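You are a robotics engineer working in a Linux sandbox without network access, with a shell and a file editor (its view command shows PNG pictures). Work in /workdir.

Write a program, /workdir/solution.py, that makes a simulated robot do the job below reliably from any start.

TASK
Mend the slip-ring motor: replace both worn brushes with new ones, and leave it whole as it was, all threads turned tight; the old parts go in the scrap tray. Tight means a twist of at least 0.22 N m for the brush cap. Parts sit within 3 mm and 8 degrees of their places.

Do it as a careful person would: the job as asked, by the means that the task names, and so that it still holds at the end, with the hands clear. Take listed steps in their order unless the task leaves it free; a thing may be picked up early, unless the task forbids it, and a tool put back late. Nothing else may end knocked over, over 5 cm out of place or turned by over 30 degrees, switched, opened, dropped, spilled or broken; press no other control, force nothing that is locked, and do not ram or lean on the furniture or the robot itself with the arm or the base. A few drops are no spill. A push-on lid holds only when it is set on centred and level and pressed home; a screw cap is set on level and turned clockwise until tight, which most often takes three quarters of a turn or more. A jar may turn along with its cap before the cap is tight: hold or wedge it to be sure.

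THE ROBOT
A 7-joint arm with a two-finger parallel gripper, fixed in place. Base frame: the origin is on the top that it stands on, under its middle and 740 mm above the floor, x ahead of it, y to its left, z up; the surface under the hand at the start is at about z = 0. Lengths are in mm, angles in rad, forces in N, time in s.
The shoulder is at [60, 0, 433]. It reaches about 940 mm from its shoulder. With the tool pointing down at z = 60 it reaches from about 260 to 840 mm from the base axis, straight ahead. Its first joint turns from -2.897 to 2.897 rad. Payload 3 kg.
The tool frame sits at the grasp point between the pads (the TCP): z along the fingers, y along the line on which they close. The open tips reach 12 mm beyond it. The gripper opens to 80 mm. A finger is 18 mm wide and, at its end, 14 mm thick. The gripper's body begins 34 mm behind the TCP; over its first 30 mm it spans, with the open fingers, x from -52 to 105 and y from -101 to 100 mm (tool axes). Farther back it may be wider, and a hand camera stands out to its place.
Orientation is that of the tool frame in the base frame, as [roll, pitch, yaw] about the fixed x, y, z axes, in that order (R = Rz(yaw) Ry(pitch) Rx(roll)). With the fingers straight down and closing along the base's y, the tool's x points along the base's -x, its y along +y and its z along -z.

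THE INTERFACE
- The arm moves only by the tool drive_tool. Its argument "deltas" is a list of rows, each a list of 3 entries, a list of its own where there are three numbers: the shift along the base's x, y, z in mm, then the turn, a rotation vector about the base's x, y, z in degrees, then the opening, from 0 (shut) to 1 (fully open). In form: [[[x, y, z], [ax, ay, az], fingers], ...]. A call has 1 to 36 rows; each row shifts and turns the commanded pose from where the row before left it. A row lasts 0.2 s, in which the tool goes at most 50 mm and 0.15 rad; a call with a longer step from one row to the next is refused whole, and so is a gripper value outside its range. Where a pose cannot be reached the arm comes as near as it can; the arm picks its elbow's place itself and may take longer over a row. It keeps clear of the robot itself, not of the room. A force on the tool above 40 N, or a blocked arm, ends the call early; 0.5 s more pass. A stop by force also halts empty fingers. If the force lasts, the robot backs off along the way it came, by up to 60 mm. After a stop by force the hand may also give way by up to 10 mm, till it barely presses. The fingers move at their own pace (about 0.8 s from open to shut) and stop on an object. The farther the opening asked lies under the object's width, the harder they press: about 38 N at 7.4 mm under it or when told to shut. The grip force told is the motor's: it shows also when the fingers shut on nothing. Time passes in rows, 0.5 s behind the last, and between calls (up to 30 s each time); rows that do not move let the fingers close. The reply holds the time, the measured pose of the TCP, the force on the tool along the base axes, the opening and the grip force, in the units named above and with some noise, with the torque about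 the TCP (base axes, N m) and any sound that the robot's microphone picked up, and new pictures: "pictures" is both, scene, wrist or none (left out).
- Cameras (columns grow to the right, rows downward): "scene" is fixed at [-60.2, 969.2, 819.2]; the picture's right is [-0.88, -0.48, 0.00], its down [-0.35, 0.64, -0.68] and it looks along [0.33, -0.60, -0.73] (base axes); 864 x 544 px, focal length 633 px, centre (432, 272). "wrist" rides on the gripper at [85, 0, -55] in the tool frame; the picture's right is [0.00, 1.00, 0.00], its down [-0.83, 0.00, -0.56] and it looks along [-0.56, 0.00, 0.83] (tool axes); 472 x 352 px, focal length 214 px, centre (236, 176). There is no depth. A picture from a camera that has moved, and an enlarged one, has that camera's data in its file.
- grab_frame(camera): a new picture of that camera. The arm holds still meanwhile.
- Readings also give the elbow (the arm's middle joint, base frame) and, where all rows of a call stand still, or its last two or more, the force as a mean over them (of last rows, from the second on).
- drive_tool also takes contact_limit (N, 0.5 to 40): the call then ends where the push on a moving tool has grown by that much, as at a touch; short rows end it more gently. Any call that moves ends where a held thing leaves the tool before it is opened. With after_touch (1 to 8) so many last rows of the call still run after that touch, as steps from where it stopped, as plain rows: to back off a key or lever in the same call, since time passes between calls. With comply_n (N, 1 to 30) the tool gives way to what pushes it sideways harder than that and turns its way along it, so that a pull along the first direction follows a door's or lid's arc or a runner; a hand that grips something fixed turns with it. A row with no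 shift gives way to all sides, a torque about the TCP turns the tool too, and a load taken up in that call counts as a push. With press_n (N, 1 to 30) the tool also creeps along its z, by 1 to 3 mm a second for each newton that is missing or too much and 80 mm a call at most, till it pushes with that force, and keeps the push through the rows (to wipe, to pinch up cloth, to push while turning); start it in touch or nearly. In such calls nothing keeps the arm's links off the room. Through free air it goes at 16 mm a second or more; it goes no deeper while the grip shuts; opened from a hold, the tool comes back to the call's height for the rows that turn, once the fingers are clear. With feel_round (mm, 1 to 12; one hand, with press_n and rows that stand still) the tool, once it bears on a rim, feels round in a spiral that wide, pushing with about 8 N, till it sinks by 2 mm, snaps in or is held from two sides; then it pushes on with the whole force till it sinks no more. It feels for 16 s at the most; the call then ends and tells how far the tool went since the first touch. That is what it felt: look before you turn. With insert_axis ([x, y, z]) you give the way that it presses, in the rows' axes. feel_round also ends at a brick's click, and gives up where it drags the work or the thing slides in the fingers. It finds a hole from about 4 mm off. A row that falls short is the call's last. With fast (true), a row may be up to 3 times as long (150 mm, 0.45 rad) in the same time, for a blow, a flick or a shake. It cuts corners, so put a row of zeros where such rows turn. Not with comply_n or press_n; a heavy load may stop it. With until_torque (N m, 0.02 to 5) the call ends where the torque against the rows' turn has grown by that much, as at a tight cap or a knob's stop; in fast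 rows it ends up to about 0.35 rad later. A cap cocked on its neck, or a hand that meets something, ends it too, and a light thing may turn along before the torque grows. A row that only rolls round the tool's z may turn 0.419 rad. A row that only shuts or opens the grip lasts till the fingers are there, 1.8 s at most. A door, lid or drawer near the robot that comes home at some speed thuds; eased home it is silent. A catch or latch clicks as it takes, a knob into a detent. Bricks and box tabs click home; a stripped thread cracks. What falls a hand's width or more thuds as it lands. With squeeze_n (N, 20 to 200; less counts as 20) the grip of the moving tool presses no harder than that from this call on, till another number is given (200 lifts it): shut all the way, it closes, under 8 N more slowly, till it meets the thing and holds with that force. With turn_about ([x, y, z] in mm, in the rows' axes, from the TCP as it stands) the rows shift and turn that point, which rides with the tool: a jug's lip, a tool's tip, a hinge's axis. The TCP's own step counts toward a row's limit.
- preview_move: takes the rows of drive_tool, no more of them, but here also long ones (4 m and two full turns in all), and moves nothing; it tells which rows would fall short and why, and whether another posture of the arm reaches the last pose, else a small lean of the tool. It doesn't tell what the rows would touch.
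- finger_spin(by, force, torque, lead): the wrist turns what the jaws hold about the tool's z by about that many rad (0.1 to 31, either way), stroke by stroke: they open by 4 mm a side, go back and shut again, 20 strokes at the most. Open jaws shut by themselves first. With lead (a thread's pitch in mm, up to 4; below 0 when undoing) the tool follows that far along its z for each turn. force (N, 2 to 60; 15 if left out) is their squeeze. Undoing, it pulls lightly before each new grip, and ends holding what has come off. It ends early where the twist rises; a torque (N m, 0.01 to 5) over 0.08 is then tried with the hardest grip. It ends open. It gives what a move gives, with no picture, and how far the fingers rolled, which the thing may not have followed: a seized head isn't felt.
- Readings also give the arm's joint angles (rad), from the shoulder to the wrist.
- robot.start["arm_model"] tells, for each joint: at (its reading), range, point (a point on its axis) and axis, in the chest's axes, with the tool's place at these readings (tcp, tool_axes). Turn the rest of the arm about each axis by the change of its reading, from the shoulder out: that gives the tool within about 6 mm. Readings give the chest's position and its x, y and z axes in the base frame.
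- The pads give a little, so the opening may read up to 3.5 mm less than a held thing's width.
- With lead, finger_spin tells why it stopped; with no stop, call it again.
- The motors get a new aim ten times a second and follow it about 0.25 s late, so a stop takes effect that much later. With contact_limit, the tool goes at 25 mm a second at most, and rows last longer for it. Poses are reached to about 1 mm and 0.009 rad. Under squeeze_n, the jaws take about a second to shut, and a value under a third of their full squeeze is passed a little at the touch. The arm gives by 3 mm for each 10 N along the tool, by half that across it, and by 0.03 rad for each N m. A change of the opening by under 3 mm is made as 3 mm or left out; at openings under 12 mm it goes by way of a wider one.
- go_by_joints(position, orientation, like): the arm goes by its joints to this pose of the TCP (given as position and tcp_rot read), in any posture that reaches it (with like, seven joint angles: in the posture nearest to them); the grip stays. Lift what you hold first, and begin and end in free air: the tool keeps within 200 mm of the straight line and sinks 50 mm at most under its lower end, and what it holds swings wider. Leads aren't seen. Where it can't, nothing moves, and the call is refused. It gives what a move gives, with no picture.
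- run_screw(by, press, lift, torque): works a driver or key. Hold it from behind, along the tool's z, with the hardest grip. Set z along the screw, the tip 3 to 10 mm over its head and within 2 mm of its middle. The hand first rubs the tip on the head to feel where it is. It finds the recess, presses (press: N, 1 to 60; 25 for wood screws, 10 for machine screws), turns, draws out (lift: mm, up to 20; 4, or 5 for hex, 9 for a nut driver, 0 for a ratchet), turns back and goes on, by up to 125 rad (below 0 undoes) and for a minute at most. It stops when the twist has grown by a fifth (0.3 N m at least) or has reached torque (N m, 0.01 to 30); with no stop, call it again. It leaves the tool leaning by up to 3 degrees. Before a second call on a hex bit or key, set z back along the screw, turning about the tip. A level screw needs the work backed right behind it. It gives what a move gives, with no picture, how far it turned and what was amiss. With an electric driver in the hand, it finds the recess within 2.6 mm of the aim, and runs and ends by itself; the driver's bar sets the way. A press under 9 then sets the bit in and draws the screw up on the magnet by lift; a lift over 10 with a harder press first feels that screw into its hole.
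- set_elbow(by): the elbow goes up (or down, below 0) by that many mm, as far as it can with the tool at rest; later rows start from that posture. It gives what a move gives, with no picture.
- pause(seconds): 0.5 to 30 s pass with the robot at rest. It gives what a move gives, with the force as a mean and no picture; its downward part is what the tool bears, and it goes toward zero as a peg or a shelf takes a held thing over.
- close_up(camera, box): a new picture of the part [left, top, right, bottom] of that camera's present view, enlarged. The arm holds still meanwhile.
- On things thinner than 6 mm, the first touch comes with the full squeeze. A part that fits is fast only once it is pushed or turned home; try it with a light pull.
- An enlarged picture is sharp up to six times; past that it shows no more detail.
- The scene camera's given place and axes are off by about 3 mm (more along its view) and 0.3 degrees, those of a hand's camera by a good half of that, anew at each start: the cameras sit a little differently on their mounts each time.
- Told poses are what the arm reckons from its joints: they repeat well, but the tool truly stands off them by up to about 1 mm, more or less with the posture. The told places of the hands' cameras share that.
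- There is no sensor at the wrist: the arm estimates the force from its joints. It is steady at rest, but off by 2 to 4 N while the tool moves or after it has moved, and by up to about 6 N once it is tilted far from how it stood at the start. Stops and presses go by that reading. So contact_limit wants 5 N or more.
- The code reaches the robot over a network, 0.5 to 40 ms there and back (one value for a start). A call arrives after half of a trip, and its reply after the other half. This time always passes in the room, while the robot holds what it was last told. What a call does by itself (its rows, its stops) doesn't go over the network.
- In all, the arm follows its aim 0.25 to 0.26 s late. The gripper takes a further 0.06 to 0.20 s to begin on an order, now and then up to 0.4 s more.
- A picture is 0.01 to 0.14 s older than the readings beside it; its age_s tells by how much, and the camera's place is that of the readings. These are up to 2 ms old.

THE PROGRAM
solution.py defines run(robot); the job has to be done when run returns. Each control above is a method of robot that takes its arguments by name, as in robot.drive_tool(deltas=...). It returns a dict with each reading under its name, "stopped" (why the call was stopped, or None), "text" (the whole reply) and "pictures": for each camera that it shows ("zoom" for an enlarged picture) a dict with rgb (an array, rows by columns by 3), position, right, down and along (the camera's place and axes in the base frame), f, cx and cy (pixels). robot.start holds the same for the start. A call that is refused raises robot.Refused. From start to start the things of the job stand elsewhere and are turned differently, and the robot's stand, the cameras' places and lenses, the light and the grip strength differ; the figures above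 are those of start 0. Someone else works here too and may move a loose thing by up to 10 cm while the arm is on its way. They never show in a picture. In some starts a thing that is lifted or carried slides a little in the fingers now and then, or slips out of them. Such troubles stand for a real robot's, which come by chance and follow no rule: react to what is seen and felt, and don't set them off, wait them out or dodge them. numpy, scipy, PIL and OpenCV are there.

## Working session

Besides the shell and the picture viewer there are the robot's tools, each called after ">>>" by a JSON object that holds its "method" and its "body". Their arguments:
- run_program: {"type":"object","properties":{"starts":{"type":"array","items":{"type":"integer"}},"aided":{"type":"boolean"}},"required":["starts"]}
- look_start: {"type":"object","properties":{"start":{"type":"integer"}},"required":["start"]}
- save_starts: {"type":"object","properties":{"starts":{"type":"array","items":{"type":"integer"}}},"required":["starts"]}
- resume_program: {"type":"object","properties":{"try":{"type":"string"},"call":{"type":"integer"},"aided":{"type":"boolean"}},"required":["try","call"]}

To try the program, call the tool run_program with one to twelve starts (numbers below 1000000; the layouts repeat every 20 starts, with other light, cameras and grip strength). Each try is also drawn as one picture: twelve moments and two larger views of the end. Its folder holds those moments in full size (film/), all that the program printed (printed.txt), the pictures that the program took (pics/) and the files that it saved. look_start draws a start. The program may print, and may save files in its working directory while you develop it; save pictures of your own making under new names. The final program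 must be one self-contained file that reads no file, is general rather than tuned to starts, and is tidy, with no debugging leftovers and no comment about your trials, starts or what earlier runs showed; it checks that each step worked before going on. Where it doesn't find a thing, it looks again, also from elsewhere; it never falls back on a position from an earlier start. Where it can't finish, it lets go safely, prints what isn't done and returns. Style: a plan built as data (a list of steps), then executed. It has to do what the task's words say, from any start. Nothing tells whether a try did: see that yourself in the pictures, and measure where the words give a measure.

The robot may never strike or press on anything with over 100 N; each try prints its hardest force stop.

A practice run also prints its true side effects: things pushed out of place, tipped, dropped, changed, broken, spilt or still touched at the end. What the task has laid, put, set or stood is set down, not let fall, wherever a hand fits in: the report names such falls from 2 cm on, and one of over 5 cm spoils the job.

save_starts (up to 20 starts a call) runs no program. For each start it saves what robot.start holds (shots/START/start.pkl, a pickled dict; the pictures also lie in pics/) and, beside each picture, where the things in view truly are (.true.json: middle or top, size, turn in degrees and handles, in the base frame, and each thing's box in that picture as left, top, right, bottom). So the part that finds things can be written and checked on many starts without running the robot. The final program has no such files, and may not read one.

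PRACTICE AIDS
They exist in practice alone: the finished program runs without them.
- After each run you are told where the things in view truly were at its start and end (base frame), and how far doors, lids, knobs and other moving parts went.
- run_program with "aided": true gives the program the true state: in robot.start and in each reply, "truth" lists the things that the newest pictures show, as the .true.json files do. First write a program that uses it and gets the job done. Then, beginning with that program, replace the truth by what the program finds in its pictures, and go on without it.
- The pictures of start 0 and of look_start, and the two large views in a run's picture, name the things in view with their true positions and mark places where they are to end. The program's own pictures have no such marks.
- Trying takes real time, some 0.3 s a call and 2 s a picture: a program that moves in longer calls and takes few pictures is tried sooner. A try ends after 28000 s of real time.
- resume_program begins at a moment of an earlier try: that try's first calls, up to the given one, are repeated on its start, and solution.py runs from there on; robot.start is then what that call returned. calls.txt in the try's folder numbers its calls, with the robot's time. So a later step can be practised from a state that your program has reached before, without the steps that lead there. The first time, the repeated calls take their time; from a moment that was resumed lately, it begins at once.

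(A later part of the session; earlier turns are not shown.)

```bash
cd /workdir/dev; cat p6_job.py
```

```text
# ---------------------------------------------------------------- the job

def low_grasp(point, floor, heading, tilt):
    """The tool over a point, with its fingertips just clear of the floor."""
    axes = hanging(heading, tilt)
    return Pose(at_height(point, floor + 1 - (finger_points(0) @ axes.T)[:, 2].min()), axes)


def open_end_right(cap, views):
    """The cap's pose or the same end for end: its open end is the one that is dark inside."""
    ends = [cap, cap @ Pose(CAP_HEIGHT * Z, turn(np.pi * X))]
    view, facing = max(itertools.product(views, (0, 1)), key=lambda pair: unit(pair[0].eye - cap.p) @ ends[pair[1]].R[:, 2])
    inner, rim = (view.sample(view.level, extent(ends[facing], radius, CAP_HEIGHT), 1) for radius in (16, CAP_RADIUS - 2))
    return ends[facing if np.percentile(inner, 25) < 0.6 * np.median(rim) else 1 - facing]


def righting_tilt(cap, tool):
    """The tool's tilt that brings a cap so held nearest to open end down, and how far from that it then is."""
    x, _, z = cap.R[:, 2] @ tool.R
    tilt = np.clip(-np.arctan2(x, z), BENCH_TILTS[0], BENCH_TILTS[-1])
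    return tilt, abs(tilt + np.arctan2(x, z))


class Job:
    """The steps. Each looks first at how things stand, so that it can be taken again after a mishap."""

    def __init__(self, robot):
        self.arm = Arm(robot)
        self.bench = Bench(self.arm)
        self.holder = self.rack = None
        self.cap_seated = self.cap_expected = None      # the middle of its top
        self.emptied = set()

    @property
    def across_slots(self):
        """The hand's heading for work on the holder: closing across the slots, the camera away from the motor."""
        return self.bench.motor.heading + np.pi

    def measure(self, name, shape, guess, moves, points, good=0.5):
        """Place a thing exactly in an enlarged picture of these points."""
        self.view = self.arm.look_at(points)
        pose, share = fit_edges([self.view], shape, guess, moves)
        if share < good:
            raise Trouble(f"the {name} is not seen clearly")
        return pose

    def survey(self):
        arm, bench = self.arm, self.bench
        arm.calibrate()
        scene = arm.look("scene")
        for _, guess in search(scene, motor_template(), 0 * Z, 900, 20, count=2):
            view = bench.overlook(guess.p)
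            score, motor = search(view, motor_template(), 0 * Z, 900, 15)[0]
            if score > 0.75:
                break
        else:
            raise Trouble("the motor is not found")

        def best(template, reach, step):
            return max((search(each, template, motor.p, reach, step)[0] for each in (view, scene)), key=lambda found: found[0])

        score, leaflet = search(view, leaflet_template(), motor.p, 450, 20)[0]
        if score < 0.7:
            score, leaflet = best(leaflet_template(), 450, 20)
        bench.motor, bench.leaflet, bench.tray = motor, leaflet if score > 0.6 else None, best(tray_template(), 700, 20)[1]
        bench.map_bare([scene, view])
        self.rack = search(view, rack_template(), motor.p, 400, 6)[0][1].p
        self.cap_expected = motor(CAP_SEATED_TOP * Z)

    # The cap.

    def on_motor(self, point):
        return np.hypot(*(point - self.bench.motor.p)[:2]) < 20 and point[2] > HOLDER_TOP

    def see_upright_cap(self, top, reach=10.0):
        """The cap's place, with the middle of its top about there."""
        self.bench.hover(top + 45 * Z, [self.across_slots] if self.on_motor(top) else ALL_ROUND, back=55)
        guess = Pose(top, hanging(0))
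        return self.measure("cap", cap_shape, guess, upright(reach, 5), extent(guess, CAP_RADIUS + reach, 0, CAP_HEIGHT))

    def find_cap(self):
        expected, self.cap_expected = self.cap_expected, None
        if expected is not None:
            with contextlib.suppress(Trouble):
                return self.see_upright_cap(expected)
        cap = open_end_right(*self.bench.find(CAP, [*self.arm.left[CAP][:1], self.bench.motor.p]))
        return self.see_upright_cap(cap.p, 4) if cap.R[2, 2] < -0.995 else cap

    def grip_cap(self, cap, headings):
        self.bench.pick(CAP, cap, [Pose(cap(CAP_GRIP_DEPTH * Z), hanging(heading)) for heading in headings])

    def unscrew_cap(self, cap):
        arm = self.arm
        if self.cap_seated is None:
            self.cap_seated, self.bench.motor = cap.p, on_bench(cap.p, self.bench.motor.heading)
        self.grip_cap(cap, [self.across_slots])
        stopped, _ = arm.spin(-26, force=30, torque=1.0)
        if "come off" not in stopped:
            raise Trouble("the cap does not come off")
        if arm.feel(10 * Z, 12):
            raise Trouble("the cap still holds")
        arm.shift(35 * Z)

    def grip_fallen_cap(self, cap):
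        """Grip the cap across, so that it can be turned towards open end down. Returns the tilt for that."""
        axis, middle = cap.R[:, 2], cap(CAP_HEIGHT / 2 * Z)
        headings = ALL_ROUND if abs(axis[2]) > 0.98 else heading_of(axis) + np.array([0, np.pi])
        axes = [hanging(heading, tilt) for heading in headings for tilt in BENCH_TILTS]
        grasps = [Pose(middle - 4 * R[:, 2], R) for R in axes]
        costs = [50 * righting_tilt(cap, grasp)[1] + 20 * (1 + grasp.R[2, 2]) for grasp in grasps]
        self.bench.pick(CAP, cap, grasps, costs)
        tilt, _ = righting_tilt(cap, self.arm.pose)
        self.arm.feel(30 * Z, 15)
        return tilt

    def park_cap(self):
        """Bring the cap to stand on the bare bench, open end down, from wherever it is. Returns its place."""
        bench = self.bench
        for _ in range(6):
            bench.cap = None
            cap, tilt = self.find_cap(), 0.0
            standing = cap.R[2, 2] < -0.995
            if standing and cap.p[2] < CAP_HEIGHT + 5 and bench.room(cap.p) > 45:
                bench.cap = self.cap_expected = at_height(cap.p, CAP_HEIGHT)
                return Pose(bench.cap, cap.R)
            if self.on_motor(cap.p) and cap.R[2, 2] < -0.95:
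                self.unscrew_cap(cap)
            else:
                tilt = self.grip_fallen_cap(cap)
            place = self.free_place()
            bench.put(place, [hanging(heading, tilt) for heading in ALL_ROUND])
            self.cap_expected = at_height(place, CAP_HEIGHT) if standing else None
        raise Trouble("the cap does not come to stand on the bench")

    def screw_cap_on(self):
        arm, bench = self.arm, self.bench
        cap = self.park_cap()
        self.grip_cap(cap, arm.pose.heading + ALL_ROUND)
        bench.cap = self.cap_expected = None
        held = arm.pose.inverse() @ Pose(cap.p, hanging(arm.pose.heading))
        on_thread = Pose(self.holder((THREAD_START + CAP_HEIGHT - HOLDER_TOP) * Z), hanging(self.across_slots)) @ held.inverse()
        arm.shift(30 * Z)
        bench.travel(on_thread.shifted(45 * Z))
        arm.move(on_thread.shifted(28 * Z), step=10)
        arm.feel(-35 * Z)
        if abs(arm.pose.p[2] - on_thread.p[2]) > 3.5:
            raise Trouble("the cap does not sit on its thread")
        stopped, rolled = arm.spin(28, force=10, torque=0.35)
        if "torque" not in stopped or rolled < 12:
            raise Trouble("the cap does not come tight")
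        arm.open(FULL_OPENING)
        arm.move(Pose(arm.aim.p, hanging(self.across_slots)))
        arm.grip(CAP, Pose(self.cap_seated, hanging(0)), force=27)
        arm.move(Pose(arm.aim.p, hanging(self.across_slots - 0.4)), rest=2)
        arm.open(FULL_OPENING)
        arm.shift(50 * Z)
        if np.linalg.norm(self.see_upright_cap(self.cap_seated, 3).p - self.cap_seated) > 2:
            raise Trouble("the cap does not sit as it did")

    # The holder and the brushes.

    def see_slots(self):
        """Place the holder exactly. Returns the part that stands in each slot, or None."""
        bench = self.bench
        guess = bench.motor.shifted(HOLDER_TOP * Z)
        bench.hover(guess.p + 55 * Z, [self.across_slots], back=60)
        moves = upright(3, 2, 0.05 if self.holder else 0.3)
        self.holder = self.measure("holder", holder_shape, guess, moves, extent(guess, CAP_RADIUS, 0, 18), good=0.3)
        bench.motor = on_bench(self.holder.p, self.holder.heading)
        view, content = self.view, {}
        for slot in SLOTS:
            top = self.seat(slot)(grid(np.linspace(-3, 3, 7), np.linspace(-6, 6, 7), [0]))
            level = view.sample(view.level, top)
            worn = view.sample(view.mask("rust"), top).mean() > 0.85 and level.std() < 0.12 * level.mean()
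            content[slot] = NEW_BRUSH if view.sample(view.mask("brass"), top).mean() > 0.7 else WORN_BRUSH if worn else None
        return content

    def seat(self, slot):
        """The frame of a brush that sits in a slot."""
        return Pose(self.holder([slot, 0, BRUSH_TOP_IN_MOTOR - HOLDER_TOP]), hanging(self.across_slots))

    def grip_standing_brush(self, part, brush):
        """Take an upright brush by its head. Returns its frame in tool axes."""
        tilts = np.radians([0, -10, 10])
        grasps = [Pose(brush(BRUSH_GRIP_DEPTH * Z), hanging(brush.heading, tilt)) for tilt in tilts]
        self.bench.pick(part, brush, grasps, 100 * np.abs(tilts))
        return self.arm.pose.inverse() @ brush

    def grip_fallen_brush(self, part, brush):
        """Grip a brush that lies or leans anyhow, across its head or else from end to end."""
        axis, head = brush.R[:, 2], brush(HEAD_HEIGHT / 2 * Z)
        heading = heading_of(axis if abs(axis[2]) < 0.9 else brush.R[:, 0])
        ways = [(head, heading + angle, 10 * abs(np.sin(angle))) for angle in np.radians([0, -20, 20, 180, 160, 200])]
        if abs(axis[2]) < 0.2:
            ways += [(brush(BRUSH_LENGTH / 2 * Z), heading + angle, 8) for angle in np.radians([-90, 90])]
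        grasps, costs = zip(*[(low_grasp(point, max(head[2] - 8, 0), way, tilt), cost + 15 * abs(tilt))
                              for point, way, cost in ways for tilt in BENCH_TILTS])
        self.bench.pick(part, brush, grasps, costs)

    def draw_up(self):
        if self.arm.feel(32 * Z, 15):
            raise Trouble("the brush sticks")

    def step_aside(self, along, height):
        """Carry a brush beside the motor, on the side away from the leaflet."""
        spot = self.bench.motor([along, 135 if height < HOLDER_TOP else 110, height])
        self.bench.travel(self.arm.joints.within_reach(Pose(spot, hanging(self.across_slots))))

    def lay_in_tray(self):
        bench = self.bench
        view = bench.find_tray()
        floor, patch = view.mask("tray"), grid(np.linspace(-24, 24, 13), np.linspace(-26, 26, 13), [TRAY_FLOOR])
        along = max((-22, 22), key=lambda along: view.sample(floor, bench.tray(patch + along * X)).mean())
        spot = bench.tray([along, 0, TRAY_FLOOR])
        poses = [Pose(spot + BRUSH_LENGTH * Z, hanging(bench.tray.heading + angle)) for angle in (0, np.pi)]
        bench.put(spot, [self.arm.joints.within_reach(pose).R for pose in poses], above=50)

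    def scrap_brush(self, slot):
        if self.see_slots()[slot] is not WORN_BRUSH and slot in self.emptied:
            return
        self.emptied.add(slot)
        self.grip_standing_brush(WORN_BRUSH, self.seat(slot))
        self.draw_up()
        self.step_aside(0, 115)
        self.step_aside(220, 115)
        self.lay_in_tray()

    def count_scrap(self):
        bench = self.bench
        bench.find_tray()
        rim = bench.tray(grid([-1, 1], [-1, 1], [0, 1]) * (TRAY_SIZE[0] / 2 - 4, TRAY_SIZE[1] / 2 - 4, TRAY_RIM))
        view = self.arm.look_at(rim)
        view.cover(rim)
        pixel = (view.eye[2] - TRAY_RIM / 2) / view.focal
        counts = []
        for colour in ("rust", "carbon"):
            labels, _ = ndimage.label(ndimage.binary_opening(view.mask(colour) & (view.blind > 0), iterations=round(1.5 / pixel)))
            counts.append(np.sum(np.bincount(labels.ravel())[1:] * pixel ** 2 > 50))
        return max(counts)

    def gather_scrap(self):
        """See that both worn brushes are in the tray, and fetch any that fell on the way."""
        for _ in range(5):
            if self.count_scrap() >= len(SLOTS):
                return
            brush, _ = self.bench.find(WORN_BRUSH, self.arm.left[WORN_BRUSH][::-1])
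            self.grip_fallen_brush(WORN_BRUSH, brush)
            self.draw_up()
            if self.arm.gap < 2 * BRUSH_WIDTH:
                self.lay_in_tray()
            else:
                self.bench.put(self.free_place(), [hanging(heading) for heading in ALL_ROUND])
        raise Trouble("the worn brushes are not both in the tray")

    def see_standing_brush(self, brush):
        """The exact place of an upright new brush, facing the way that the hand will take it."""
        arm, shape = self.arm, brush_shape(NEW_CARBON, [((-30, -30, 34), (30, 30, 50))])
        self.bench.hover(brush.p + 35 * Z, brush.heading + np.array([0, np.pi]), back=25)
        if brush.R[:, 0] @ arm.aim.R[:, 0] < 0:
            brush = Pose(brush.p, hanging(brush.heading + np.pi))
        return self.measure("new brush", shape, brush, upright(2, 1.5, 0.1), extent(brush, 16, 0, 34))

    def right_brush(self, brush):
        """Stand a new brush that lies in the open on top of the cap. From elsewhere, lay it in the open."""
        arm, bench = self.arm, self.bench
        head, heading = brush(HEAD_HEIGHT / 2 * Z), heading_of(brush.R[:, 2])
        grasp = low_grasp(head, 0, heading, LYING_GRIP_TILT)
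        if head[2] < 12 and abs(brush.R[2, 2]) < 0.3 and bench.suits(grasp):
            cap = self.park_cap()
            flat = hanging(heading, np.pi / 2)
            bench.pick(NEW_BRUSH, Pose(at_height(head, 7) - HEAD_HEIGHT / 2 * flat[:, 2], flat), [grasp])
            self.draw_up()
            bench.put(cap.p, [hanging(each, LYING_GRIP_TILT - np.pi / 2) for each in ALL_ROUND])
        else:
            self.grip_fallen_brush(NEW_BRUSH, brush)
            self.draw_up()
            place, offset = self.free_place(), lean_and_heading(arm.pose)[1] - heading
            good = [each for each in ALL_ROUND if bench.suits(low_grasp(place, 0, each, LYING_GRIP_TILT), 15)]
            bench.put(place, [hanging(each + offset) for each in good or ALL_ROUND])

    def fetch_new_brush(self):
        """Take a new brush upright by its head. Returns its frame in tool axes."""
        places = [self.rack, *self.arm.left[NEW_BRUSH]]
        for _ in range(5):
            brush, _ = self.bench.find(NEW_BRUSH, places)
            if brush.R[2, 2] < -0.998:
                held = self.grip_standing_brush(NEW_BRUSH, self.see_standing_brush(Pose(brush.p, hanging(brush.heading))))
                self.draw_up()
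                return held
            self.right_brush(brush)
            places.insert(0, self.arm.left[NEW_BRUSH][0])
        raise Trouble("the new brush does not come to stand")

    def see_held_brush(self, held):
        """How the brush lies in the fingers, seen against the bare bench."""
        self.step_aside(-40, BRUSH_TOP_IN_MOTOR + BRUSH_LENGTH + 5)
        tool, pads = self.arm.pose, [((-9, y, -9), (9, y + 5, 12)) for y in (-12.5, 7.5)]
        guess, (_, y, z) = tool @ held, tool.R.T
        moves = shifts(y, 8 * z) + turns(0.2 * y)
        brush = self.measure("held brush", brush_shape(NEW_CARBON, pads), guess, moves, extent(guess, 14, 0, 52))
        slid = np.linalg.norm(brush(BRUSH_LENGTH * Z) - guess(BRUSH_LENGTH * Z)) > 1.5
        return tool.inverse() @ brush if slid else held

    def insert_brush(self, slot, held):
        """Returns whether the brush went in."""
        arm = self.arm
        depth = BRUSH_LENGTH - BRUSH_TOP_IN_MOTOR + HOLDER_TOP
        self.bench.travel(self.seat(slot).shifted((depth + 25) * Z) @ held.inverse())
        self.holder = self.measure("holder", holder_shape, self.holder, upright(1.5, 0, 0.01),
                                   extent(self.holder, CAP_RADIUS, 0), good=0.3)
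        seated = self.seat(slot) @ held.inverse()
        for gap in (14, 6):
            arm.move(seated.shifted((depth + gap) * Z), step=8)
        arm.feel(-(depth + 10) * Z, 9)
        if arm.pose.p[2] - seated.p[2] > depth - 6:
            arm.move(rest=5, press_n=10, feel_round=3)
        return arm.pose.p[2] - seated.p[2] < 10

    def press_home(self, slot):
        """Push a brush down with the fingertips, and so feel that it sits."""
        arm, touching = self.arm, self.seat(slot).shifted(FINGER_TIP * Z)
        arm.open(0)
        self.bench.travel(touching.shifted(28 * Z))
        touched = arm.feel(-34 * Z, 9)
        height = arm.pose.p[2] - touching.p[2]
        arm.shift(30 * Z)
        if not touched or height > 2.5:
            raise Trouble("the brush does not sit in its slot")

    def fit_brush(self, slot):
        arm, content = self.arm, self.see_slots()[slot]
        if content is WORN_BRUSH:
            self.scrap_brush(slot)
        if content is not NEW_BRUSH:
            held = self.fetch_new_brush()
            self.step_aside(-110, 115)
            for _ in range(3):
                held = self.see_held_brush(held)
                if self.insert_brush(slot, held):
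                    break
                arm.feel(20 * Z, 15)
            else:
                raise Trouble("the brush does not enter its slot")
            arm.open(BRUSH_WIDTH + 14)
            arm.shift(30 * Z)
            if self.see_slots()[slot] is not NEW_BRUSH:
                raise Trouble("the brush does not stand in its slot")
        self.press_home(slot)

    # Getting clear.

    def free_place(self):
        """A place for what is held, away from the cap and from where other parts were let go."""
        taken = [places[0] for part, places in self.arm.left.items() if places and part is not self.arm.held]
        return self.bench.free_place(taken)

    def let_go(self):
        """Set down what is held, or leave it where it is fast, and lift the hand clear."""
        arm = self.arm
        arm.aim = arm.pose
        with contextlib.suppress(Trouble, arm.robot.Refused):
            if arm.held and not arm.feel(35 * Z, 15):
                self.bench.put(self.free_place(), [hanging(heading) for heading in ALL_ROUND])
        with contextlib.suppress(Trouble, arm.robot.Refused):
            arm.open(arm.gap + 14)
            arm.feel(-20 * arm.aim.R[:, 2], 15)
            arm.feel(30 * Z, 15)


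# Each step: what it does, how, and how many steps to go back when it fails.
PLAN = [
    ("survey the bench", Job.survey, 0),
    ("take the cap off", Job.park_cap, 0),
    ("scrap the first worn brush", lambda job: job.scrap_brush(SLOTS[0]), 0),
    ("scrap the second worn brush", lambda job: job.scrap_brush(SLOTS[1]), 0),
    ("fit the first new brush", lambda job: job.fit_brush(SLOTS[1]), 0),
    ("fit the second new brush", lambda job: job.fit_brush(SLOTS[0]), 0),
    ("screw the cap on", Job.screw_cap_on, 5),
    ("see both worn brushes in the tray", Job.gather_scrap, 0),
]


def run(robot):
    job, failures, index = Job(robot), collections.Counter(), 0
    while index < len(PLAN):
        name, step, back = PLAN[index]
        try:
            step(job)
            index += 1
        except (Trouble, robot.Refused) as trouble:
            print(f"Trouble with '{name}': {trouble}")
            job.let_go()
            failures[name] += 1
            if failures[name] == ATTEMPTS:
                print("Not done:", "; ".join(name for name, _, _ in PLAN[index:]))
                return
            index -= back
    print("Done.")
```

```bash
cd /workdir/dev; cat p2_vision.py p3_find.py
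```

```text
# ---------------------------------------------------------------- pictures

BENCH_RED, BENCH_BLUE = -0.52, -0.19
COLOURS = {
    "bench": lambda red, blue, level: (red < -0.3) & (red + blue < -0.45),
    "motor": lambda red, blue, level: (red + blue > -0.42) & (blue - red > 0.16) & (red < -0.08),
    "tray": lambda red, blue, level: (red > 0.65) & (blue > -0.45),
    "brass": lambda red, blue, level: (red > -0.2) & (red < 0.45) & (blue < -0.6),
    "rust": lambda red, blue, level: (red > 0.05) & (red < 0.5) & (blue < -0.12) & (blue > -0.55),
    "white": lambda red, blue, level: (np.hypot(red, blue) < 0.19) & (level > 1.45),
    "carbon": lambda red, blue, level: (np.hypot(red + 0.04, blue) < 0.17) & (level < 1.25),
    "black": lambda red, blue, level: (np.hypot(red + 0.04, blue) < 0.17) & (level < 0.9),
}


def log_ratios(rgb):
    """Brightness, and the logarithms of red and of blue over green."""
    smooth = cv2.GaussianBlur(rgb.astype(np.float32), (0, 0), 0.8) + 4
    return smooth.mean(2), np.log(smooth[..., 0] / smooth[..., 1]), np.log(smooth[..., 2] / smooth[..., 1])


def camera_pose(picture):
    axes = np.array([picture["right"], picture["down"], picture["along"]], float)
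    return Pose(picture["position"], Rotation.from_matrix(axes.T).as_matrix())


class View:
    """A picture with its camera. Colours and brightness are measured against those of the green bench."""

    def __init__(self, picture, camera):
        self.rgb = picture["rgb"].astype(np.float32)
        self.eye, self.axes = camera.p, camera.R.T
        self.focal = picture["f"]
        self.centre = np.array([picture["cx"], picture["cy"]]) - 0.5
        self.size = np.array(self.rgb.shape[1::-1])
        self.blind = np.zeros(self.rgb.shape[:2], np.uint8)
        self.level, self.red, self.blue = log_ratios(self.rgb)
        bench = self.mask("bench")
        if bench.mean() > 0.03:
            self.red += BENCH_RED - np.median(self.red[bench])
            self.blue += BENCH_BLUE - np.median(self.blue[bench])
        self.level /= np.median(self.level[bench] if bench.mean() > 0.03 else self.level)

    def cover(self, points):
        """Disregard what shows within the outline of these points."""
        cv2.fillConvexPoly(self.blind, cv2.convexHull(np.rint(self.project(points)).astype(np.int32)), 1)

    def project(self, points):
        local = (np.asarray(points, float) - self.eye) @ self.axes.T
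        return self.centre + self.focal * local[..., :2] / np.maximum(local[..., 2:], 1e-3)

    def on_level(self, pixels, z):
        """Where the rays through these pixels meet the height z."""
        rays = (np.asarray(pixels, float) - self.centre) / self.focal @ self.axes[:2] + self.axes[2]
        return self.eye + rays * (z - self.eye[2]) / np.minimum(rays[..., 2:], -1e-3)

    def contains(self, pixels, margin=0):
        return ((pixels >= margin) & (pixels <= self.size - 1 - margin)).all(-1)

    def sample(self, image, points, outside=0.0):
        """The image's values where these points show."""
        pixels = self.project(points)
        column, row = np.moveaxis(np.rint(np.clip(pixels, 0, self.size - 1)).astype(int), -1, 0)
        return np.where(self.contains(pixels) & (self.blind[row, column] == 0), image[row, column], outside)

    def mask(self, colour):
        """Where a colour of the table shows; "a|b" is either, "not a" the rest."""
        if colour.startswith("not "):
            return ~self.mask(colour[4:])
        return np.any([COLOURS[name](self.red, self.blue, self.level) for name in colour.split("|")], 0)


# ---------------------------------------------------------------- edge fitting
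# A shape maps the eye's place in a thing's frame to its visible edges: rows of point and tangent.

def line(start, end, count):
    start, end = np.array(start, float), np.array(end, float)
    along = (np.arange(count)[:, None] + 0.5) / count
    return np.hstack([start + along * (end - start), np.tile(unit(end - start), (count, 1))])


def circle(radius, z, count=72):
    a = np.arange(count) * 2 * np.pi / count
    c, s, zero = np.cos(a), np.sin(a), np.zeros(count)
    return np.stack([radius * c, radius * s, zero + z, -s, c, zero], 1)


def unhidden(edges, eye, boxes):
    """The edges that none of the boxes (low corner, high corner) hides."""
    points = edges[:, :3]
    ray = unit(eye - points) + 1e-9
    seen = np.ones(len(edges), bool)
    for low, high in boxes:
        a, b = (np.asarray(low) - points) / ray, (np.asarray(high) - points) / ray
        seen &= np.maximum(a, b).min(1) < np.maximum(np.minimum(a, b).max(1), 0) + 0.05
    return edges[seen]


def box_edges(low, high, spacing=1.2):
    edges = []
    for axis in range(3):
        for corner in itertools.product(*[(low[i],) if i == axis else (low[i], high[i]) for i in range(3)]):
            start, way = np.array(corner, float), np.eye(3)[axis]
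            length = high[axis] - low[axis]
            edges.append(line(start + way, start + way * (length - 1), min(12, int(length / spacing))))
    return np.vstack(edges)


def finger_shape(gap):
    def shape(eye):
        edges = []
        for side in (-1, 1):
            front, top = side * (gap / 2 + PAD_SEAM_FRONT), side * (gap / 2 + PAD_SEAM_TOP)
            edges += [line((PAD_FRONT, front, PAD_TOP + 2), (PAD_FRONT, front, 8), 16),
                      line((PAD_FRONT - 2, top, PAD_TOP), (2 - PAD_FRONT, top, PAD_TOP), 16)]
        return np.vstack(edges)
    return shape


def cap_shape(eye):
    """The cap's outline. Its frame lies in the middle of its top, with z towards the open end."""
    reach = np.hypot(eye[0], eye[1])
    edges = []
    for z, end_seen in ((CAP_CHAMFER, eye[2] < 0), (CAP_HEIGHT, eye[2] > CAP_HEIGHT)):
        rim = circle(CAP_RADIUS, z)
        edges.append(rim[(rim[:, :2] @ eye[:2] > CAP_RADIUS ** 2) != end_seen])
    if reach > CAP_RADIUS:
        for angle in heading_of(eye) + np.arccos(CAP_RADIUS / reach) * np.array([-1, 1]):
            foot = CAP_RADIUS * np.array([np.cos(angle), np.sin(angle), 0])
            edges.append(line(foot + 2 * Z, foot + (CAP_HEIGHT - 2) * Z, 8))
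    return np.vstack(edges)


def holder_shape(eye):
    """The holder's rim and the chamfers of its slots. Its frame lies in the middle of its top."""
    rim = circle(HOLDER_RADIUS, 0)
    edges = [rim[rim[:, :2] @ unit(eye)[:2] < HOLDER_RADIUS / 5]]
    for side, (out, z) in itertools.product((-1, 1), ((0, -SLOT_CHAMFER), (SLOT_CHAMFER, 0))):
        y = side * (SLOT_WIDTH / 2 + out)
        edges.append(line((-18, y, z), (18, y, z), 16))
        for slot in SLOTS:
            x = slot + side * (SLOT_THICKNESS / 2 + out)
            if out or side * (x - eye[0]) > -0.5 * eye[2]:
                edges.append(line((x, -7, z), (x, 7, z), 8))
    return np.vstack(edges)


def brush_shape(carbon_length, hidden_by=()):
    """A brush's head and carbon. Its frame lies in the middle of the head's top, with z towards the carbon."""
    half = np.array([BRUSH_THICKNESS, BRUSH_WIDTH]) / 2
    boxes = [(np.r_[-half, BEVEL], np.r_[half, HEAD_HEIGHT]),
             (np.r_[CARBON_PLAY - half, BRUSH_LENGTH - carbon_length], np.r_[half - CARBON_PLAY, BRUSH_LENGTH - 2 * BEVEL])]
    edges = np.vstack([box_edges(*box) for box in boxes])
    spring = ((-4, -4, HEAD_HEIGHT), (4, 4, BRUSH_LENGTH - carbon_length))
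    return lambda eye: unhidden(edges, eye, [*boxes, spring, *hidden_by])


def contrast(view, pixels, normals, reach):
    """How sharply the colour changes at each half pixel across each edge point, on a scale from 0 to 1."""
    steps = np.arange(-reach - 0.5, reach + 0.6, 0.5)
    image = cv2.GaussianBlur(view.rgb, (0, 0), 1.0)
    across = pixels[:, None] + steps[:, None] * normals[:, None]
    tangents = normals[:, None, ::-1] * [1, -1]
    colours = np.mean([cv2.remap(image, (across + k * tangents).astype(np.float32), None, cv2.INTER_LINEAR,
                                 borderMode=cv2.BORDER_REPLICATE) for k in (-2, 0, 2)], 0)
    change = colours[:, 2:] - colours[:, :-2]
    grey = change.mean(2, keepdims=True)
    strength = np.linalg.norm(grey + 2 * (change - grey), axis=2)
    level = ndimage.uniform_filter1d(colours.mean(2), 41, axis=1, mode="nearest")[:, 1:-1]
    strength /= level + 20
    return strength / (strength + 0.08)


def fit_edges(views, shape, pose, moves):
    """Shift and turn the pose within the moves (rows of shift and rotation vector) till its edges match.

    Returns the pose and the share of the edge points that lie on an edge of the pictures.
    """
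    moves = np.array(moves, float)
    random = np.random.default_rng(0)
    share = 0.0
    for spread in (1.0, 0.5, 0.2, 0, 0, 0):
        seen = []
        for view in views:
            edges = shape(pose.inverse()(view.eye))
            points, tangents = pose(edges[:, :3]), edges[:, 3:] @ pose.R.T
            inside = view.contains(view.project(points), 4)
            points, tangents = points[inside], tangents[inside]
            pixels = view.project(points)
            normals = unit(view.project(points + 0.1 * tangents) - pixels)[:, ::-1] * [1, -1]
            flow = moves[:, None, :3] + np.cross(moves[:, None, 3:], points - pose.p)
            slopes = ((view.project(points + 0.01 * flow) - pixels) * normals).sum(2).T * 100
            if len(points):
                seen.append((view, pixels, normals, slopes))
        if not seen:
            return pose, 0.0
        slopes = np.vstack([item[3] for item in seen])
        reach = int(np.clip(spread * np.abs(slopes).sum(1).max(), 3, 120))
        profiles = np.vstack([contrast(*item[:3], reach) for item in seen])
        rows = np.arange(len(slopes))
        if spread:
            blur = max(1.0, spread * np.linalg.norm(slopes, axis=1).mean() / 6)
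            profiles = ndimage.gaussian_filter1d(profiles, blur, axis=1)
            step = np.zeros(len(moves))
            for scale, count in ((1, 8000), (0.3, 1500), (0.1, 500)):
                trials = np.clip(step + scale * spread * random.uniform(-1, 1, (count, len(moves))), -spread, spread)
                index = np.clip(np.rint(2 * (trials @ slopes.T + reach)).astype(int), 0, 4 * reach)
                step = trials[profiles[rows, index].mean(1).argmax()]
        else:
            peak = profiles[:, 1:-1].argmax(1) + 1
            before, best, after = (profiles[rows, peak + k] for k in (-1, 0, 1))
            sharp = (best >= np.maximum(before, after)) & (best > 0.25)
            offset = (peak + np.clip(0.5 * (before - after) / (before - 2 * best + after - 1e-9), -1, 1)) / 2 - reach
            step = np.zeros(len(moves))
            for _ in range(5):
                weight = sharp * best / (1 + (offset - slopes @ step) ** 2)
                step = np.linalg.solve(slopes.T * weight @ slopes + 20 * np.eye(len(moves)), slopes.T * weight @ offset)
            share = np.mean(sharp & (np.abs(offset - slopes @ step) < 2))
        move = step @ moves
        pose = Pose(pose.p + move[:3], turn(move[3:]) @ pose.R)
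    return pose, share


def shifts(*vectors):
    return [np.r_[v, 0, 0, 0] for v in vectors]


def turns(*vectors):
    return [np.r_[0, 0, 0, v] for v in vectors]


def upright(reach, height=0.0, heading=0.0):
    """The moves of a thing that stays upright."""
    return shifts(reach * X, reach * Y, height * Z) + turns(heading * Z)


# ---------------------------------------------------------------- rough search by colour
# A template lists colours, each with the points of the thing's frame that should show it and the share of
# them that is enough.

def outline(low, high, z, spacing):
    points = grid(*[np.linspace(a, b, int((b - a) / spacing) + 2) for a, b in zip(low, high)], [z])
    return points[(np.isclose(points[:, :2], low) | np.isclose(points[:, :2], high)).any(1)]


def motor_template():
    shell = [(x, (radius - 3) * np.cos(a), MOTOR_AXIS_HEIGHT + (radius - 3) * np.sin(a))
             for start, end, radius in MOTOR_DRUMS[:2] for x in np.linspace(start + 12, end - 16, 4)
             for a in np.radians([0, 45, 90, 135, 180, 225, 315]) if abs(x) > 30 or np.sin(a) < 0.5]
    shell += list(grid(np.linspace(MOTOR_FEET[0][0] + 5, MOTOR_FEET[1][0] - 5, 4), [-72, 72], [6]))
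    cap = np.vstack([circle(CAP_RADIUS - 3, CAP_SEATED_TOP - depth, 8)[:, :3] for depth in (2, 28)])
    return [("motor", np.array(shell), 1), ("black", cap, 1), ("bench", outline((-100, -120), (250, 120), 0, 40), 0.45)]


def leaflet_template():
    """The leaflet's frame lies in the middle of its front edge, with y towards its back."""
    slope = np.hypot(LEAFLET_LEAN, LEAFLET_HEIGHT)
    face = np.array([X, [0, LEAFLET_LEAN / slope, LEAFLET_HEIGHT / slope], 0 * Z])
    inner, outer = (outline((-LEAFLET_WIDTH / 2 - margin, -margin), (LEAFLET_WIDTH / 2 + margin, slope + margin), 0, 35)
                    for margin in (-7, 9))
    middle = grid(np.linspace(-0.4, 0.4, 9) * LEAFLET_WIDTH, np.linspace(0.1, 0.7, 6) * slope, [0])
    return [("white", inner @ face, 1), ("bench", outer[outer[:, 1] < 0.6 * slope] @ face, 1),
            ("motor|black", middle @ face, 0.15), ("white", middle @ face, 0.4)]


def tray_template():
    half = np.array(TRAY_SIZE) / 2
    rims = [outline(margin - half, half - margin, z, 15) for z, margin in ((TRAY_RIM - 1, 2), (2, 5))]
    return [("tray", np.vstack(rims), 1)]


def rack_template():
    head = grid([-3.5, 0, 3.5], [-6.5, 0, 6.5], BRUSH_TOP_IN_RACK - np.array([1, 8]))
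    return [("brass", head, 1), ("not brass", circle(22, BRUSH_TOP_IN_RACK, 12)[:, :3], 0.7)]


def cap_template():
    solid = [circle(radius, z, 12)[:, :3] for radius in (12, CAP_RADIUS - 2) for z in (1, CAP_HEIGHT - 1)]
    return [("black", np.vstack(solid), 0.9), ("not black", circle(CAP_RADIUS + 7, CAP_HEIGHT / 2, 24)[:, :3], 1)]


def brush_template(head_colour, carbon_length):
    head = grid([-4, 0, 4], [-7, 0, 7], [1, HEAD_HEIGHT - 1])
    carbon = grid([-3.8, 3.8], [-6.8, 0, 6.8], BRUSH_LENGTH - np.linspace(1, carbon_length - 1, 4))
    return [(head_colour, head, 1), ("carbon|" + head_colour, carbon, 1), ("carbon", carbon, 0.4)]


def search(view, template, around, reach, step, count=1):
    """The best places of a template within reach of a point: a list of score (0 to 1) and pose."""
    images = [view.mask(colour).astype(np.float32) for colour, _, _ in template]

    def scores(trials):
        cos, sin = np.cos(trials[:, 2:]), np.sin(trials[:, 2:])
        total = 1.0
        for image, (_, points, enough) in zip(images, template):
            x, y, z = points.T
            placed = np.stack([trials[:, :1] + cos * x - sin * y, trials[:, 1:2] + sin * x + cos * y, 0 * cos + z], -1)
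            total = total * np.minimum(view.sample(image, placed, 0.3 * enough).mean(1) / enough, 1)
        return total ** (1 / len(images))

    steps = np.array([step, step, np.pi / 8])
    offsets = np.arange(-reach, reach + 1, step)
    places = grid(offsets + around[0], offsets + around[1], [0])
    places = places[view.sample(ndimage.maximum_filter(images[0], 61), places + Z * template[0][1][:, 2].mean()) > 0]
    if not len(places):
        return [(0.0, on_bench(around, 0))]
    trials = (places[:, None] + grid([0], [0], np.arange(-np.pi, np.pi, steps[2]))).reshape(-1, 3)
    rough = np.concatenate([scores(part) for part in np.array_split(trials, len(trials) // 5000 + 1)])
    nearby = grid(*[np.linspace(-1, 1, 7)] * 3) * steps
    found = []
    for _ in range(12 * count):
        best = trials[rough.argmax()]
        rough[(np.abs(trials - best) < 2.1 * steps).all(1)] = 0
        for scale in (1, 0.6, 0.3, 0.15):
            fine = scores(best + scale * nearby)
            best = best + scale * nearby[fine > fine.max() - 0.005].mean(0)
        found.append((fine.max(), on_bench(best, best[2])))
    distinct = []
    for score, pose in sorted(found, key=lambda item: -item[0]):
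        if all(np.linalg.norm(pose.p - other.p) > 4 * step for _, other in distinct):
            distinct.append((score, pose))
    return distinct[:count]


def match(views, template, ray):
    """The pose in space that suits a template best, with its first colour near a point of the ray: score and pose."""
    random, count = np.random.default_rng(0), 5000
    masks = [[view.mask(colour) for view in views] for colour, _, _ in template]
    middle = template[0][1].mean(0)
    starts = random.choice(ray, count) + random.normal(0, 2.5, (count, 3))
    core = starts[:, None] + grid(*[[-3, 0, 3]] * 3)
    inside = np.mean([view.sample(image, core, 0.3) for view, image in zip(views, masks[0])], (0, 2))

    def climb():
        places = random.choice(starts[inside >= 0.8 * inside.max()], count)
        axes = Rotation.from_quat(random.normal(size=(count, 4))).as_matrix()
        for spread in 0.8 ** np.arange(10):
            places = places + spread * random.normal(0, 2, (count, 3))
            axes = turn(spread * random.normal(0, 0.25, (count, 3))) @ axes
            scores = np.ones(count)
            for images, (_, points, enough) in zip(masks, template):
                placed = places[:, None] + (points - middle) @ axes.transpose(0, 2, 1)
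                shown = np.mean([view.sample(image, placed, 0.3) for view, image in zip(views, images)], 0)
                scores *= np.clip((shown * (placed[..., 2] > -0.5)).mean(1) / enough, 0.02, 1)
            best = np.argsort(-scores)[np.arange(count) % 120]
            places, axes = places[best], axes[best]
        return scores.max() ** (1 / len(template)), Pose(places[0] - axes[0] @ middle, axes[0])

    return max((climb() for _ in range(2)), key=lambda found: found[0])


# ---------------------------------------------------------------- the loose parts

def extent(pose, radius, *heights):
    return pose(np.vstack([circle(radius, z, 16)[:, :3] for z in heights]))


def cap_rests(_):
    return [hanging(0)] + [hanging(heading, np.pi / 2) for heading in ALL_ROUND[:6]]


def brush_rests(axes):
    lying = hanging(heading_of(axes[:, 2]), np.pi / 2)
    return [hanging(heading) for heading in np.arange(4) * np.pi / 4] + [lying, lying @ turn(np.pi / 2 * Z)]


class Part:
    """A kind of loose part: how it looks, the ways it rests on a level top, and the things on which it is not sought."""

    def __init__(self, name, template, area, shape, outline, rests, not_on=()):
        self.name, self.template, self.area, self.shape = name, template, area, shape
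        self.outline, self.rests, self.not_on = outline, rests, ("stand", "wall", "leaflet", *not_on)

    def place(self, views, rough):
        """The pose whose edges fit best, at rest or else leaning, and the share of the edges that fit."""
        pivot = self.template[0][1].mean(0)

        def fit(axes, moves, favour):
            pose, share = fit_edges(views, lambda eye: self.shape(eye + pivot) - np.r_[pivot, 0 * Z], Pose(rough(pivot), axes), moves)
            return pose @ Pose(-pivot), share + favour

        reach = np.ptp(self.outline[:, 0]) / 10 + 2
        fits = [fit(axes, upright(reach, 1.8 * reach, 0.4), 0) for axes in self.rests(rough.R)]
        fits += [fit(rough.R @ turn(roll * Z), shifts(*(0.7 * reach * np.eye(3))) + turns(*(0.2 * np.eye(3))), -0.1)
                 for roll in (0, np.pi / 2)]
        return max(fits, key=lambda found: found[1])


BRUSH_OUTLINE = grid([-1, 1], [-1, 1], [0, 2]) * (BRUSH_THICKNESS, BRUSH_WIDTH, BRUSH_LENGTH) / 2
CAP = Part("cap", cap_template(), 2400, cap_shape, extent(Pose(0 * Z), CAP_RADIUS, 0, CAP_HEIGHT), cap_rests)
NEW_BRUSH = Part("new brush", brush_template("brass", NEW_CARBON), 220, brush_shape(NEW_CARBON),
                 BRUSH_OUTLINE, brush_rests, ["holder"])
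WORN_BRUSH = Part("worn brush", brush_template("rust", WORN_CARBON), 220, brush_shape(WORN_CARBON),
                  BRUSH_OUTLINE, brush_rests, ["holder", "tray"])
```

```bash
cd /workdir/dev; cat wrap.py chaos.py ed.py lib.py lg.sh build.sh; ls ../runs
```

```text
# ================================================================ development wrapper
import pickle as _pk, traceback as _tb, sys as _sys, time as _time
np.set_printoptions(precision=2, suppress=True, linewidth=200)
_log = open('log.txt', 'w'); _S = dict(n=0, arm=None, brief=[])
def L(*a): print(*a, file=_log, flush=True)
def _where():
    f = _sys._getframe(2); names = []
    while f:
        if f.f_code.co_name[0] not in '_<' and f.f_code.co_name not in ('run', 'move', 'call'): names.append(f.f_code.co_name)
        if f.f_code.co_name == 'run': break
        f = f.f_back
    return '/'.join(names[::-1])
_call = Arm.call
def _dcall(self, control, **kw):
    _S['arm'] = self; before = self.aim; _S['calls'] = _S.get('calls', 0) + 1
    try: st = _call(self, control, **kw)
    except Exception as e:
        L('REFUSED', control, e); raise
    r = self.reply
    if control in ('grab_frame', 'close_up'):
        L(f"#{_S['calls']} {r['clock']:6.1f} {_where()} {control} {kw} -> v{_S['n']+1}"); return st
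    err = ''
    if control == 'drive_tool':
        aim = before.p + np.sum([d[0] for d in kw['deltas']], 0); err = f"n{len(kw['deltas'])} e{self.pose.p - aim}"
    l, h = lean_and_heading(self.pose)
    snd = [x for x in r['text'].split('\n') if 'sound' in x or 'heard' in x]
    L(f"#{_S['calls']} {r['clock']:6.1f} {_where()} p{self.pose.p} h{np.degrees(h):.1f} l{np.degrees(l[:2])} {err} F{r['contact_force']} M{r['moment'][2]} g{r['finger_gap']}/{r['grip_force']} q{np.array(r['joint angles'])[[1,2,6]]}", (r['fingers rolled'], r['strokes']) if control == 'finger_spin' else '', st[:90], *snd)

    return st
Arm.call = _dcall
_view = Arm.view
def _dview(self, picture, camera):
    v = _view(self, picture, camera)
    if _sys._getframe(1).f_code.co_name == 'look_at' and picture is self.robot.start['pictures']['wrist']: return v
    _S['n'] += 1; v.n = _S['n']
    ok, png = cv2.imencode('.png', picture['rgb'])
    _pk.dump(dict(png=png, pic={k: x for k, x in picture.items() if k != 'rgb'}, blind=v.blind.astype(bool) if 0 else cv2.imencode(".png", v.blind)[1], eye=v.eye, axes=v.axes, tool=(self.pose.p, self.pose.R), gap=self.gap, truth=self.reply.get('truth'), where=_where(), camera=camera), open(f"v{v.n}.pkl", 'wb'))
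    return v
Arm.view = _dview
def _truth(p):
    t = [(np.linalg.norm(np.array(x.get('centre', x.get('top')))[:2] - p[:2]), i, x) for i, x in enumerate(_S['arm'].reply.get('truth') or [])] if _S['arm'] else []
    if not t: return ''
    x = min(t)[2]; return f"| {x['name']} {x.get('centre', x.get('top'))} yaw {x.get('yaw')} tilt {x.get('tilt')}"
_fit = fit_edges
def fit_edges(views, shape, pose, moves):
    if _sys._getframe(1).f_code.co_name == 'fit': return _fit(views, shape, pose, moves)
    t0 = _time.process_time(); F, q = _fit(views, shape, pose, moves); T = _S['arm'].pose if _S['arm'] else F; G = T.inverse() @ F
    _pk.dump(dict(guess=(pose.p, pose.R), fit=(F.p, F.R), moves=np.array(moves), q=q), open(f"f{views[0].n}_{shape.__qualname__.split('.')[0]}.pkl", 'wb'))
    L(f"   FIT {shape.__qualname__.split('.')[0]} v{views[0].n} q{q:.2f} p{F.p} h{np.degrees(F.heading):.1f} moved{F.p - pose.p} {np.degrees(Rotation.from_matrix(F.R @ pose.R.T).as_rotvec())}", f"in tool {G.p} {np.degrees(Rotation.from_matrix(G.R).as_rotvec())}" if np.linalg.norm(G.p) < 25 else '', _truth(F.p), f"{_time.process_time()-t0:.1f}s")
    return F, q
_search = search
def search(view, template, *a, **k):
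    t0 = _time.process_time(); out = _search(view, template, *a, **k)
    for s, F in out: L(f"   SEARCH {template[0][0]} v{view.n} s{s:.2f} p{F.p[:2]} h{np.degrees(F.heading):.1f}", _truth(F.p), f"{_time.process_time()-t0:.1f}s")
    return out
_match = match
def match(views, template, middles):
    t0 = _time.process_time(); s, F = _match(views, template, middles); c = F((16.5 if template[0][0] == 'black' else 23) * Z)
    _pk.dump(dict(views=[v.n for v in views], colour=template[0][0], middles=middles, fit=(F.p, F.R), s=s), open(f"m{views[-1].n}.pkl", 'wb'))
    L(f"   MATCH {template[0][0]} v{[v.n for v in views]} s{s:.2f} centre{c} axis{F.R[:, 2]}", _truth(c), f"{_time.process_time()-t0:.1f}s")
    return s, F
_place = Part.place
def _dplace(self, views, rough):
    F, q = _place(self, views, rough); c = F((16.5 if self is CAP else 23) * Z)
    L(f"   PLACE {self.name} q{q:.2f} centre{c} axis{F.R[:, 2]}", _truth(c)); return F, q
Part.place = _dplace
_count = Job.count_scrap
def _dcount(self):
    n = _count(self); L('   COUNT', n, f"v{_S['n']}"); _pk.dump((self.bench.tray.p, self.bench.tray.R), open(f"t{_S['n']}.pkl", 'wb')); return n
Job.count_scrap = _dcount
_init = Trouble.__init__
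def _dinit(self, *a):
    _init(self, *a); L('TROUBLE', _where(), a); 'slipped' in a[0] or _S['brief'].append(f"{_S['arm'].reply['clock'] if _S['arm'] else 0:.0f}s #{_S.get('calls')} {_where()}: {a[0][:70]}")
Trouble.__init__ = _dinit
_run = run
def run(robot):
    try: _run(robot)
    except Exception: L(_tb.format_exc()); print(_tb.format_exc()[-600:])
    print(*_S['brief'], sep='\n')


# ================================================================ forced drops (practice only)
CHAOS = dict(rate={'cap': 1 / 70., 'new brush': 1 / 70., 'worn brush': 1 / 120.}, most=2, n=0, rng=None, salt=0)
_ccall = Arm.call
def _chaos(self, control, **kw):
    C = CHAOS
    if C['rng'] is None: C['rng'] = np.random.default_rng(int(self.robot.start['pictures']['scene']['rgb'].sum()) + C['salt'])
    if control == 'drive_tool' and self.held and C['n'] < C['most'] and 'feel_round' not in kw:
        rows = kw['deltas']
        for k, row in enumerate(rows):
            if np.abs(row[0]).max() > 0.5 and C['rng'].random() < C['rate'][self.held.name] * (0.3 if 'contact_limit' in kw else 1):
                C['n'] += 1
                rows = rows[:k] + [[a, b, min(1, (self.gap + 10) / 80)] for a, b, _ in (rows[k:] + [[[0, 0, 0], [0, 0, 0], 0]] * 3)[:3]]
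                name = self.held.name
                _ccall(self, control, **dict(kw, deltas=rows[:36]))
                L('CHAOS', name, self.pose.p); _S['brief'].append(f"CHAOS #{_S['calls']} {name} {_where()[-50:]} {self.pose.p.round()}")
                return 'the held thing has left the tool'
    return _ccall(self, control, **kw)
Arm.call = _chaos
def sub(f,*pairs):
    s=open(f).read()
    for a,b in pairs:
        assert a in s,(f,a); s=s.replace(a,b)
    open(f,'w').write(s)
def between(f,a,b,new):
    s=open(f).read(); i=s.index(a); j=s.index(b,i) if b else len(s); open(f,'w').write(s[:i]+new+s[j:])
P1,P2,P3,P4,P5=['/workdir/dev/'+n+'.py' for n in ('p1_head','p2_vision','p3_find','p4_arm','p5_job')]
P5,P6='/workdir/dev/p5_bench.py','/workdir/dev/p6_job.py'
import glob,json,pickle,os
from PIL import Image
for _f in sorted(glob.glob('/workdir/dev/p[0-9]_*.py')): exec(compile(open(_f).read(),_f,'exec'))
np.set_printoptions(precision=2,suppress=True,linewidth=170)
def ld(f):
    d=pickle.load(open(f,'rb')); return d
def tool_of(pic):
    A=np.array([pic['right'],pic['down'],pic['along']]); T=np.array([[0,1,0],[-0.8276,0,-0.5614],[-0.5614,0,0.8276]])
    R=A.T@T; R=Rotation.from_matrix(R).as_matrix(); return Pose(np.array(pic['position'])-R@[85,0,-55],R)
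def overlay(view,shape,pose,sc=1,im=None,col=(255,0,255)):
    if im is None: im=cv2.resize(np.clip(view.rgb,0,255).astype(np.uint8),None,fx=sc,fy=sc,interpolation=cv2.INTER_CUBIC)
    e=shape(pose.inverse()(view.eye))
    for p in (view.project(pose(e[:,:3]))+.5)*sc-.5:
        if np.abs(p).max()<5000: cv2.circle(im,(int(round(p[0]*8)),int(round(p[1]*8))),8,col,-1,cv2.LINE_AA,3)
    return im
def sheet(ims,cols,name='pics/a.png'):
    h=max(i.shape[0] for i in ims);w=max(i.shape[1] for i in ims)
    M=np.zeros((h*((len(ims)+cols-1)//cols),w*cols,3),np.uint8)
    for k,i in enumerate(ims): M[k//cols*h:k//cols*h+i.shape[0],k%cols*w:k%cols*w+i.shape[1]]=i
    Image.fromarray(M).save(name)
def start(s):
    d=pickle.load(open(f'/workdir/shots/{s}/start.pkl','rb'))
    d['things']=sum((json.load(open(f'/workdir/shots/{s}/pics/000_{c}.true.json'))['things'] for c in ('scene','wrist')),[])
    return d
def told(pos,rot): return Pose(pos,Rotation.from_euler('xyz',rot).as_matrix())
_a=np.arctan2(85,125); MOUNT=Pose([85,0,-55],np.array([[0,1,0],[-np.cos(_a),0,-np.sin(_a)],[-np.sin(_a),0,np.cos(_a)]]).T)
def rect(view,pose,half,res,gridmm=None):
    n=int(2*half/res); g=(np.arange(n)-n/2+.5)*res
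    P=pose(np.stack(np.broadcast_arrays(g[:,None],g[None,:],0*g[None,:]),-1))
    im=cv2.remap(np.clip(view.rgb,0,255).astype(np.uint8),view.project(P).astype(np.float32),None,cv2.INTER_CUBIC)
    if gridmm:
        for k in np.arange(-(half//gridmm)*gridmm,half,gridmm):
            for j in np.arange(-(half//gridmm)*gridmm,half,gridmm):
                cv2.circle(im,(int(round(k/res+n/2-.5)),int(round(j/res+n/2-.5))),1,(255,0,0) if k==0 or j==0 else (255,255,255),-1)
    return im
def residuals(view,shape,pose,reach=5):
    e=shape(pose.inverse()(view.eye)); P=pose(e[:,:3]); T=e[:,3:]@pose.R.T; ok=view.contains(view.project(P),4); e,P,T=e[ok],P[ok],T[ok]
    px=view.project(P); n=unit(view.project(P+.1*T)-px)[:,::-1]*[1,-1]; pr=contrast(view,px,n,reach)
    k=pr[:,1:-1].argmax(1)+1; r=np.arange(len(k)); b,m,a=pr[r,k-1],pr[r,k],pr[r,k+1]; off=(k+np.clip(.5*(b-a)/(b-2*m+a-1e-9),-1,1))/2-reach
    groups={}
    for i in r:
        ax=np.abs(e[i,3:]).argmax()
        if abs(e[i,3+ax])<.9999 or abs(np.hypot(*e[i,:2])-22)<.01: continue
        groups.setdefault(tuple('*' if j==ax else round(float(e[i,j]),2) for j in range(3)),[]).append(i)
    for g,idx in groups.items():
        sl=[np.mean(((view.project(P[idx]+.01*pose.R[:,j])-px[idx])*n[idx]).sum(1))*100 for j in range(3)]
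        o=np.median(off[idx]); print('  ',g,len(idx),f'str {np.median(m[idx]):.2f} px {o:5.2f} mm:',' '.join(f'{"xyz"[j]}{o/sl[j]:+.2f}' for j in range(3) if abs(sl[j])>1.5))
def rundir(r): return sorted(glob.glob(f'/workdir/runs/{r}*'))[0] if not os.path.isdir(str(r)) else r
def lv(r,n):
    d=ld(f'{rundir(r)}/v{n}.pkl'); pic=dict(d['pic'],rgb=cv2.imdecode(d['png'],1)); v=View(pic,Pose(d['eye'],d['axes'].T))
    if 'blind' in d: v.blind=cv2.imdecode(d['blind'],0)
    v.tool=Pose(*d['tool']); v.truth=d['truth'] or []; v.gap=d['gap']; v.where=d['where']; v.n=n; v.camera=d['camera']; return v
def lf(r,n,name):
    d=ld(f'{rundir(r)}/f{n}_{name}.pkl'); return Pose(*d['guess']),Pose(*d['fit']),d['moves'],d['q']
def img(v,sc=1): return cv2.resize(np.clip(v.rgb,0,255).astype(np.uint8),None,fx=sc,fy=sc,interpolation=cv2.INTER_CUBIC)
def dots(v,pts,im,sc,col=(255,0,255)):
    for p in (v.project(pts)+.5)*sc-.5:
        if np.abs(p).max()<5000: cv2.circle(im,(int(round(p[0]*8)),int(round(p[1]*8))),12,col,-1,cv2.LINE_AA,3)
    return im
def maskim(v,sc=1):
    im=np.zeros(v.rgb.shape,np.uint8)+60
    for c,k in dict(bench=(0,110,0),motor=(60,120,255),tray=(255,0,0),white=(255,255,255),black=(255,0,255),rust=(160,80,0),brass=(255,255,0)).items(): im[v.mask(c)]=k
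    im[v.blind>0]//=3
    return cv2.resize(im,None,fx=sc,fy=sc,interpolation=cv2.INTER_NEAREST)
def tr(v,name): return [t for t in v.truth if t['name']==name]
#!/bin/bash
# lg.sh run [pattern] [after]
f=$(ls -d /workdir/runs/$1* | head -1)/log.txt
if [ -z "$2" ]; then sed 's/  */ /g' $f | grep "FIT\|TROUBLE\|SEARCH\|MATCH\|CHAOS\|PLACE\|COUNT" | cut -c1-230
else grep -v "look grab\|close_up" $f | sed 's/  */ /g' | grep -A${3:-0} -E "$2" | cut -c1-${4:-200}; fi
#!/bin/bash
cd /workdir; cat dev/p[0-9]_*.py > solution.py
for f in "$@"; do cat dev/$f.py >> solution.py; done
python3 -c "import ast;ast.parse(open('/workdir/solution.py').read())"; python3 -m pyflakes solution.py 2>/dev/null | head
002_start0
003_start0
004_start0
005_start0
006_start0
007_start0
008_start0
009_start0
010_start1
011_start0
011_start1
016_start2
017_start2
018_start2
019_start2
019_start3
019_start4
019_start5
020_start2
020_start3
020_start4
020_start5
020_start6
020_start7
020_start8
020_start9
021_start5
022_start0
022_start1
022_start10
022_start11
022_start12
022_start13
022_start14
022_start15
022_start16
022_start17
022_start18
022_start19
023_start1
023_start12
023_start13
023_start16
023_start18
023_start19
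023_start3
023_start5
023_start7
023_start9
024_start20
024_start21
024_start22
024_start23
024_start25
024_start27
024_start29
024_start32
024_start33
024_start36
024_start38
024_start39
```

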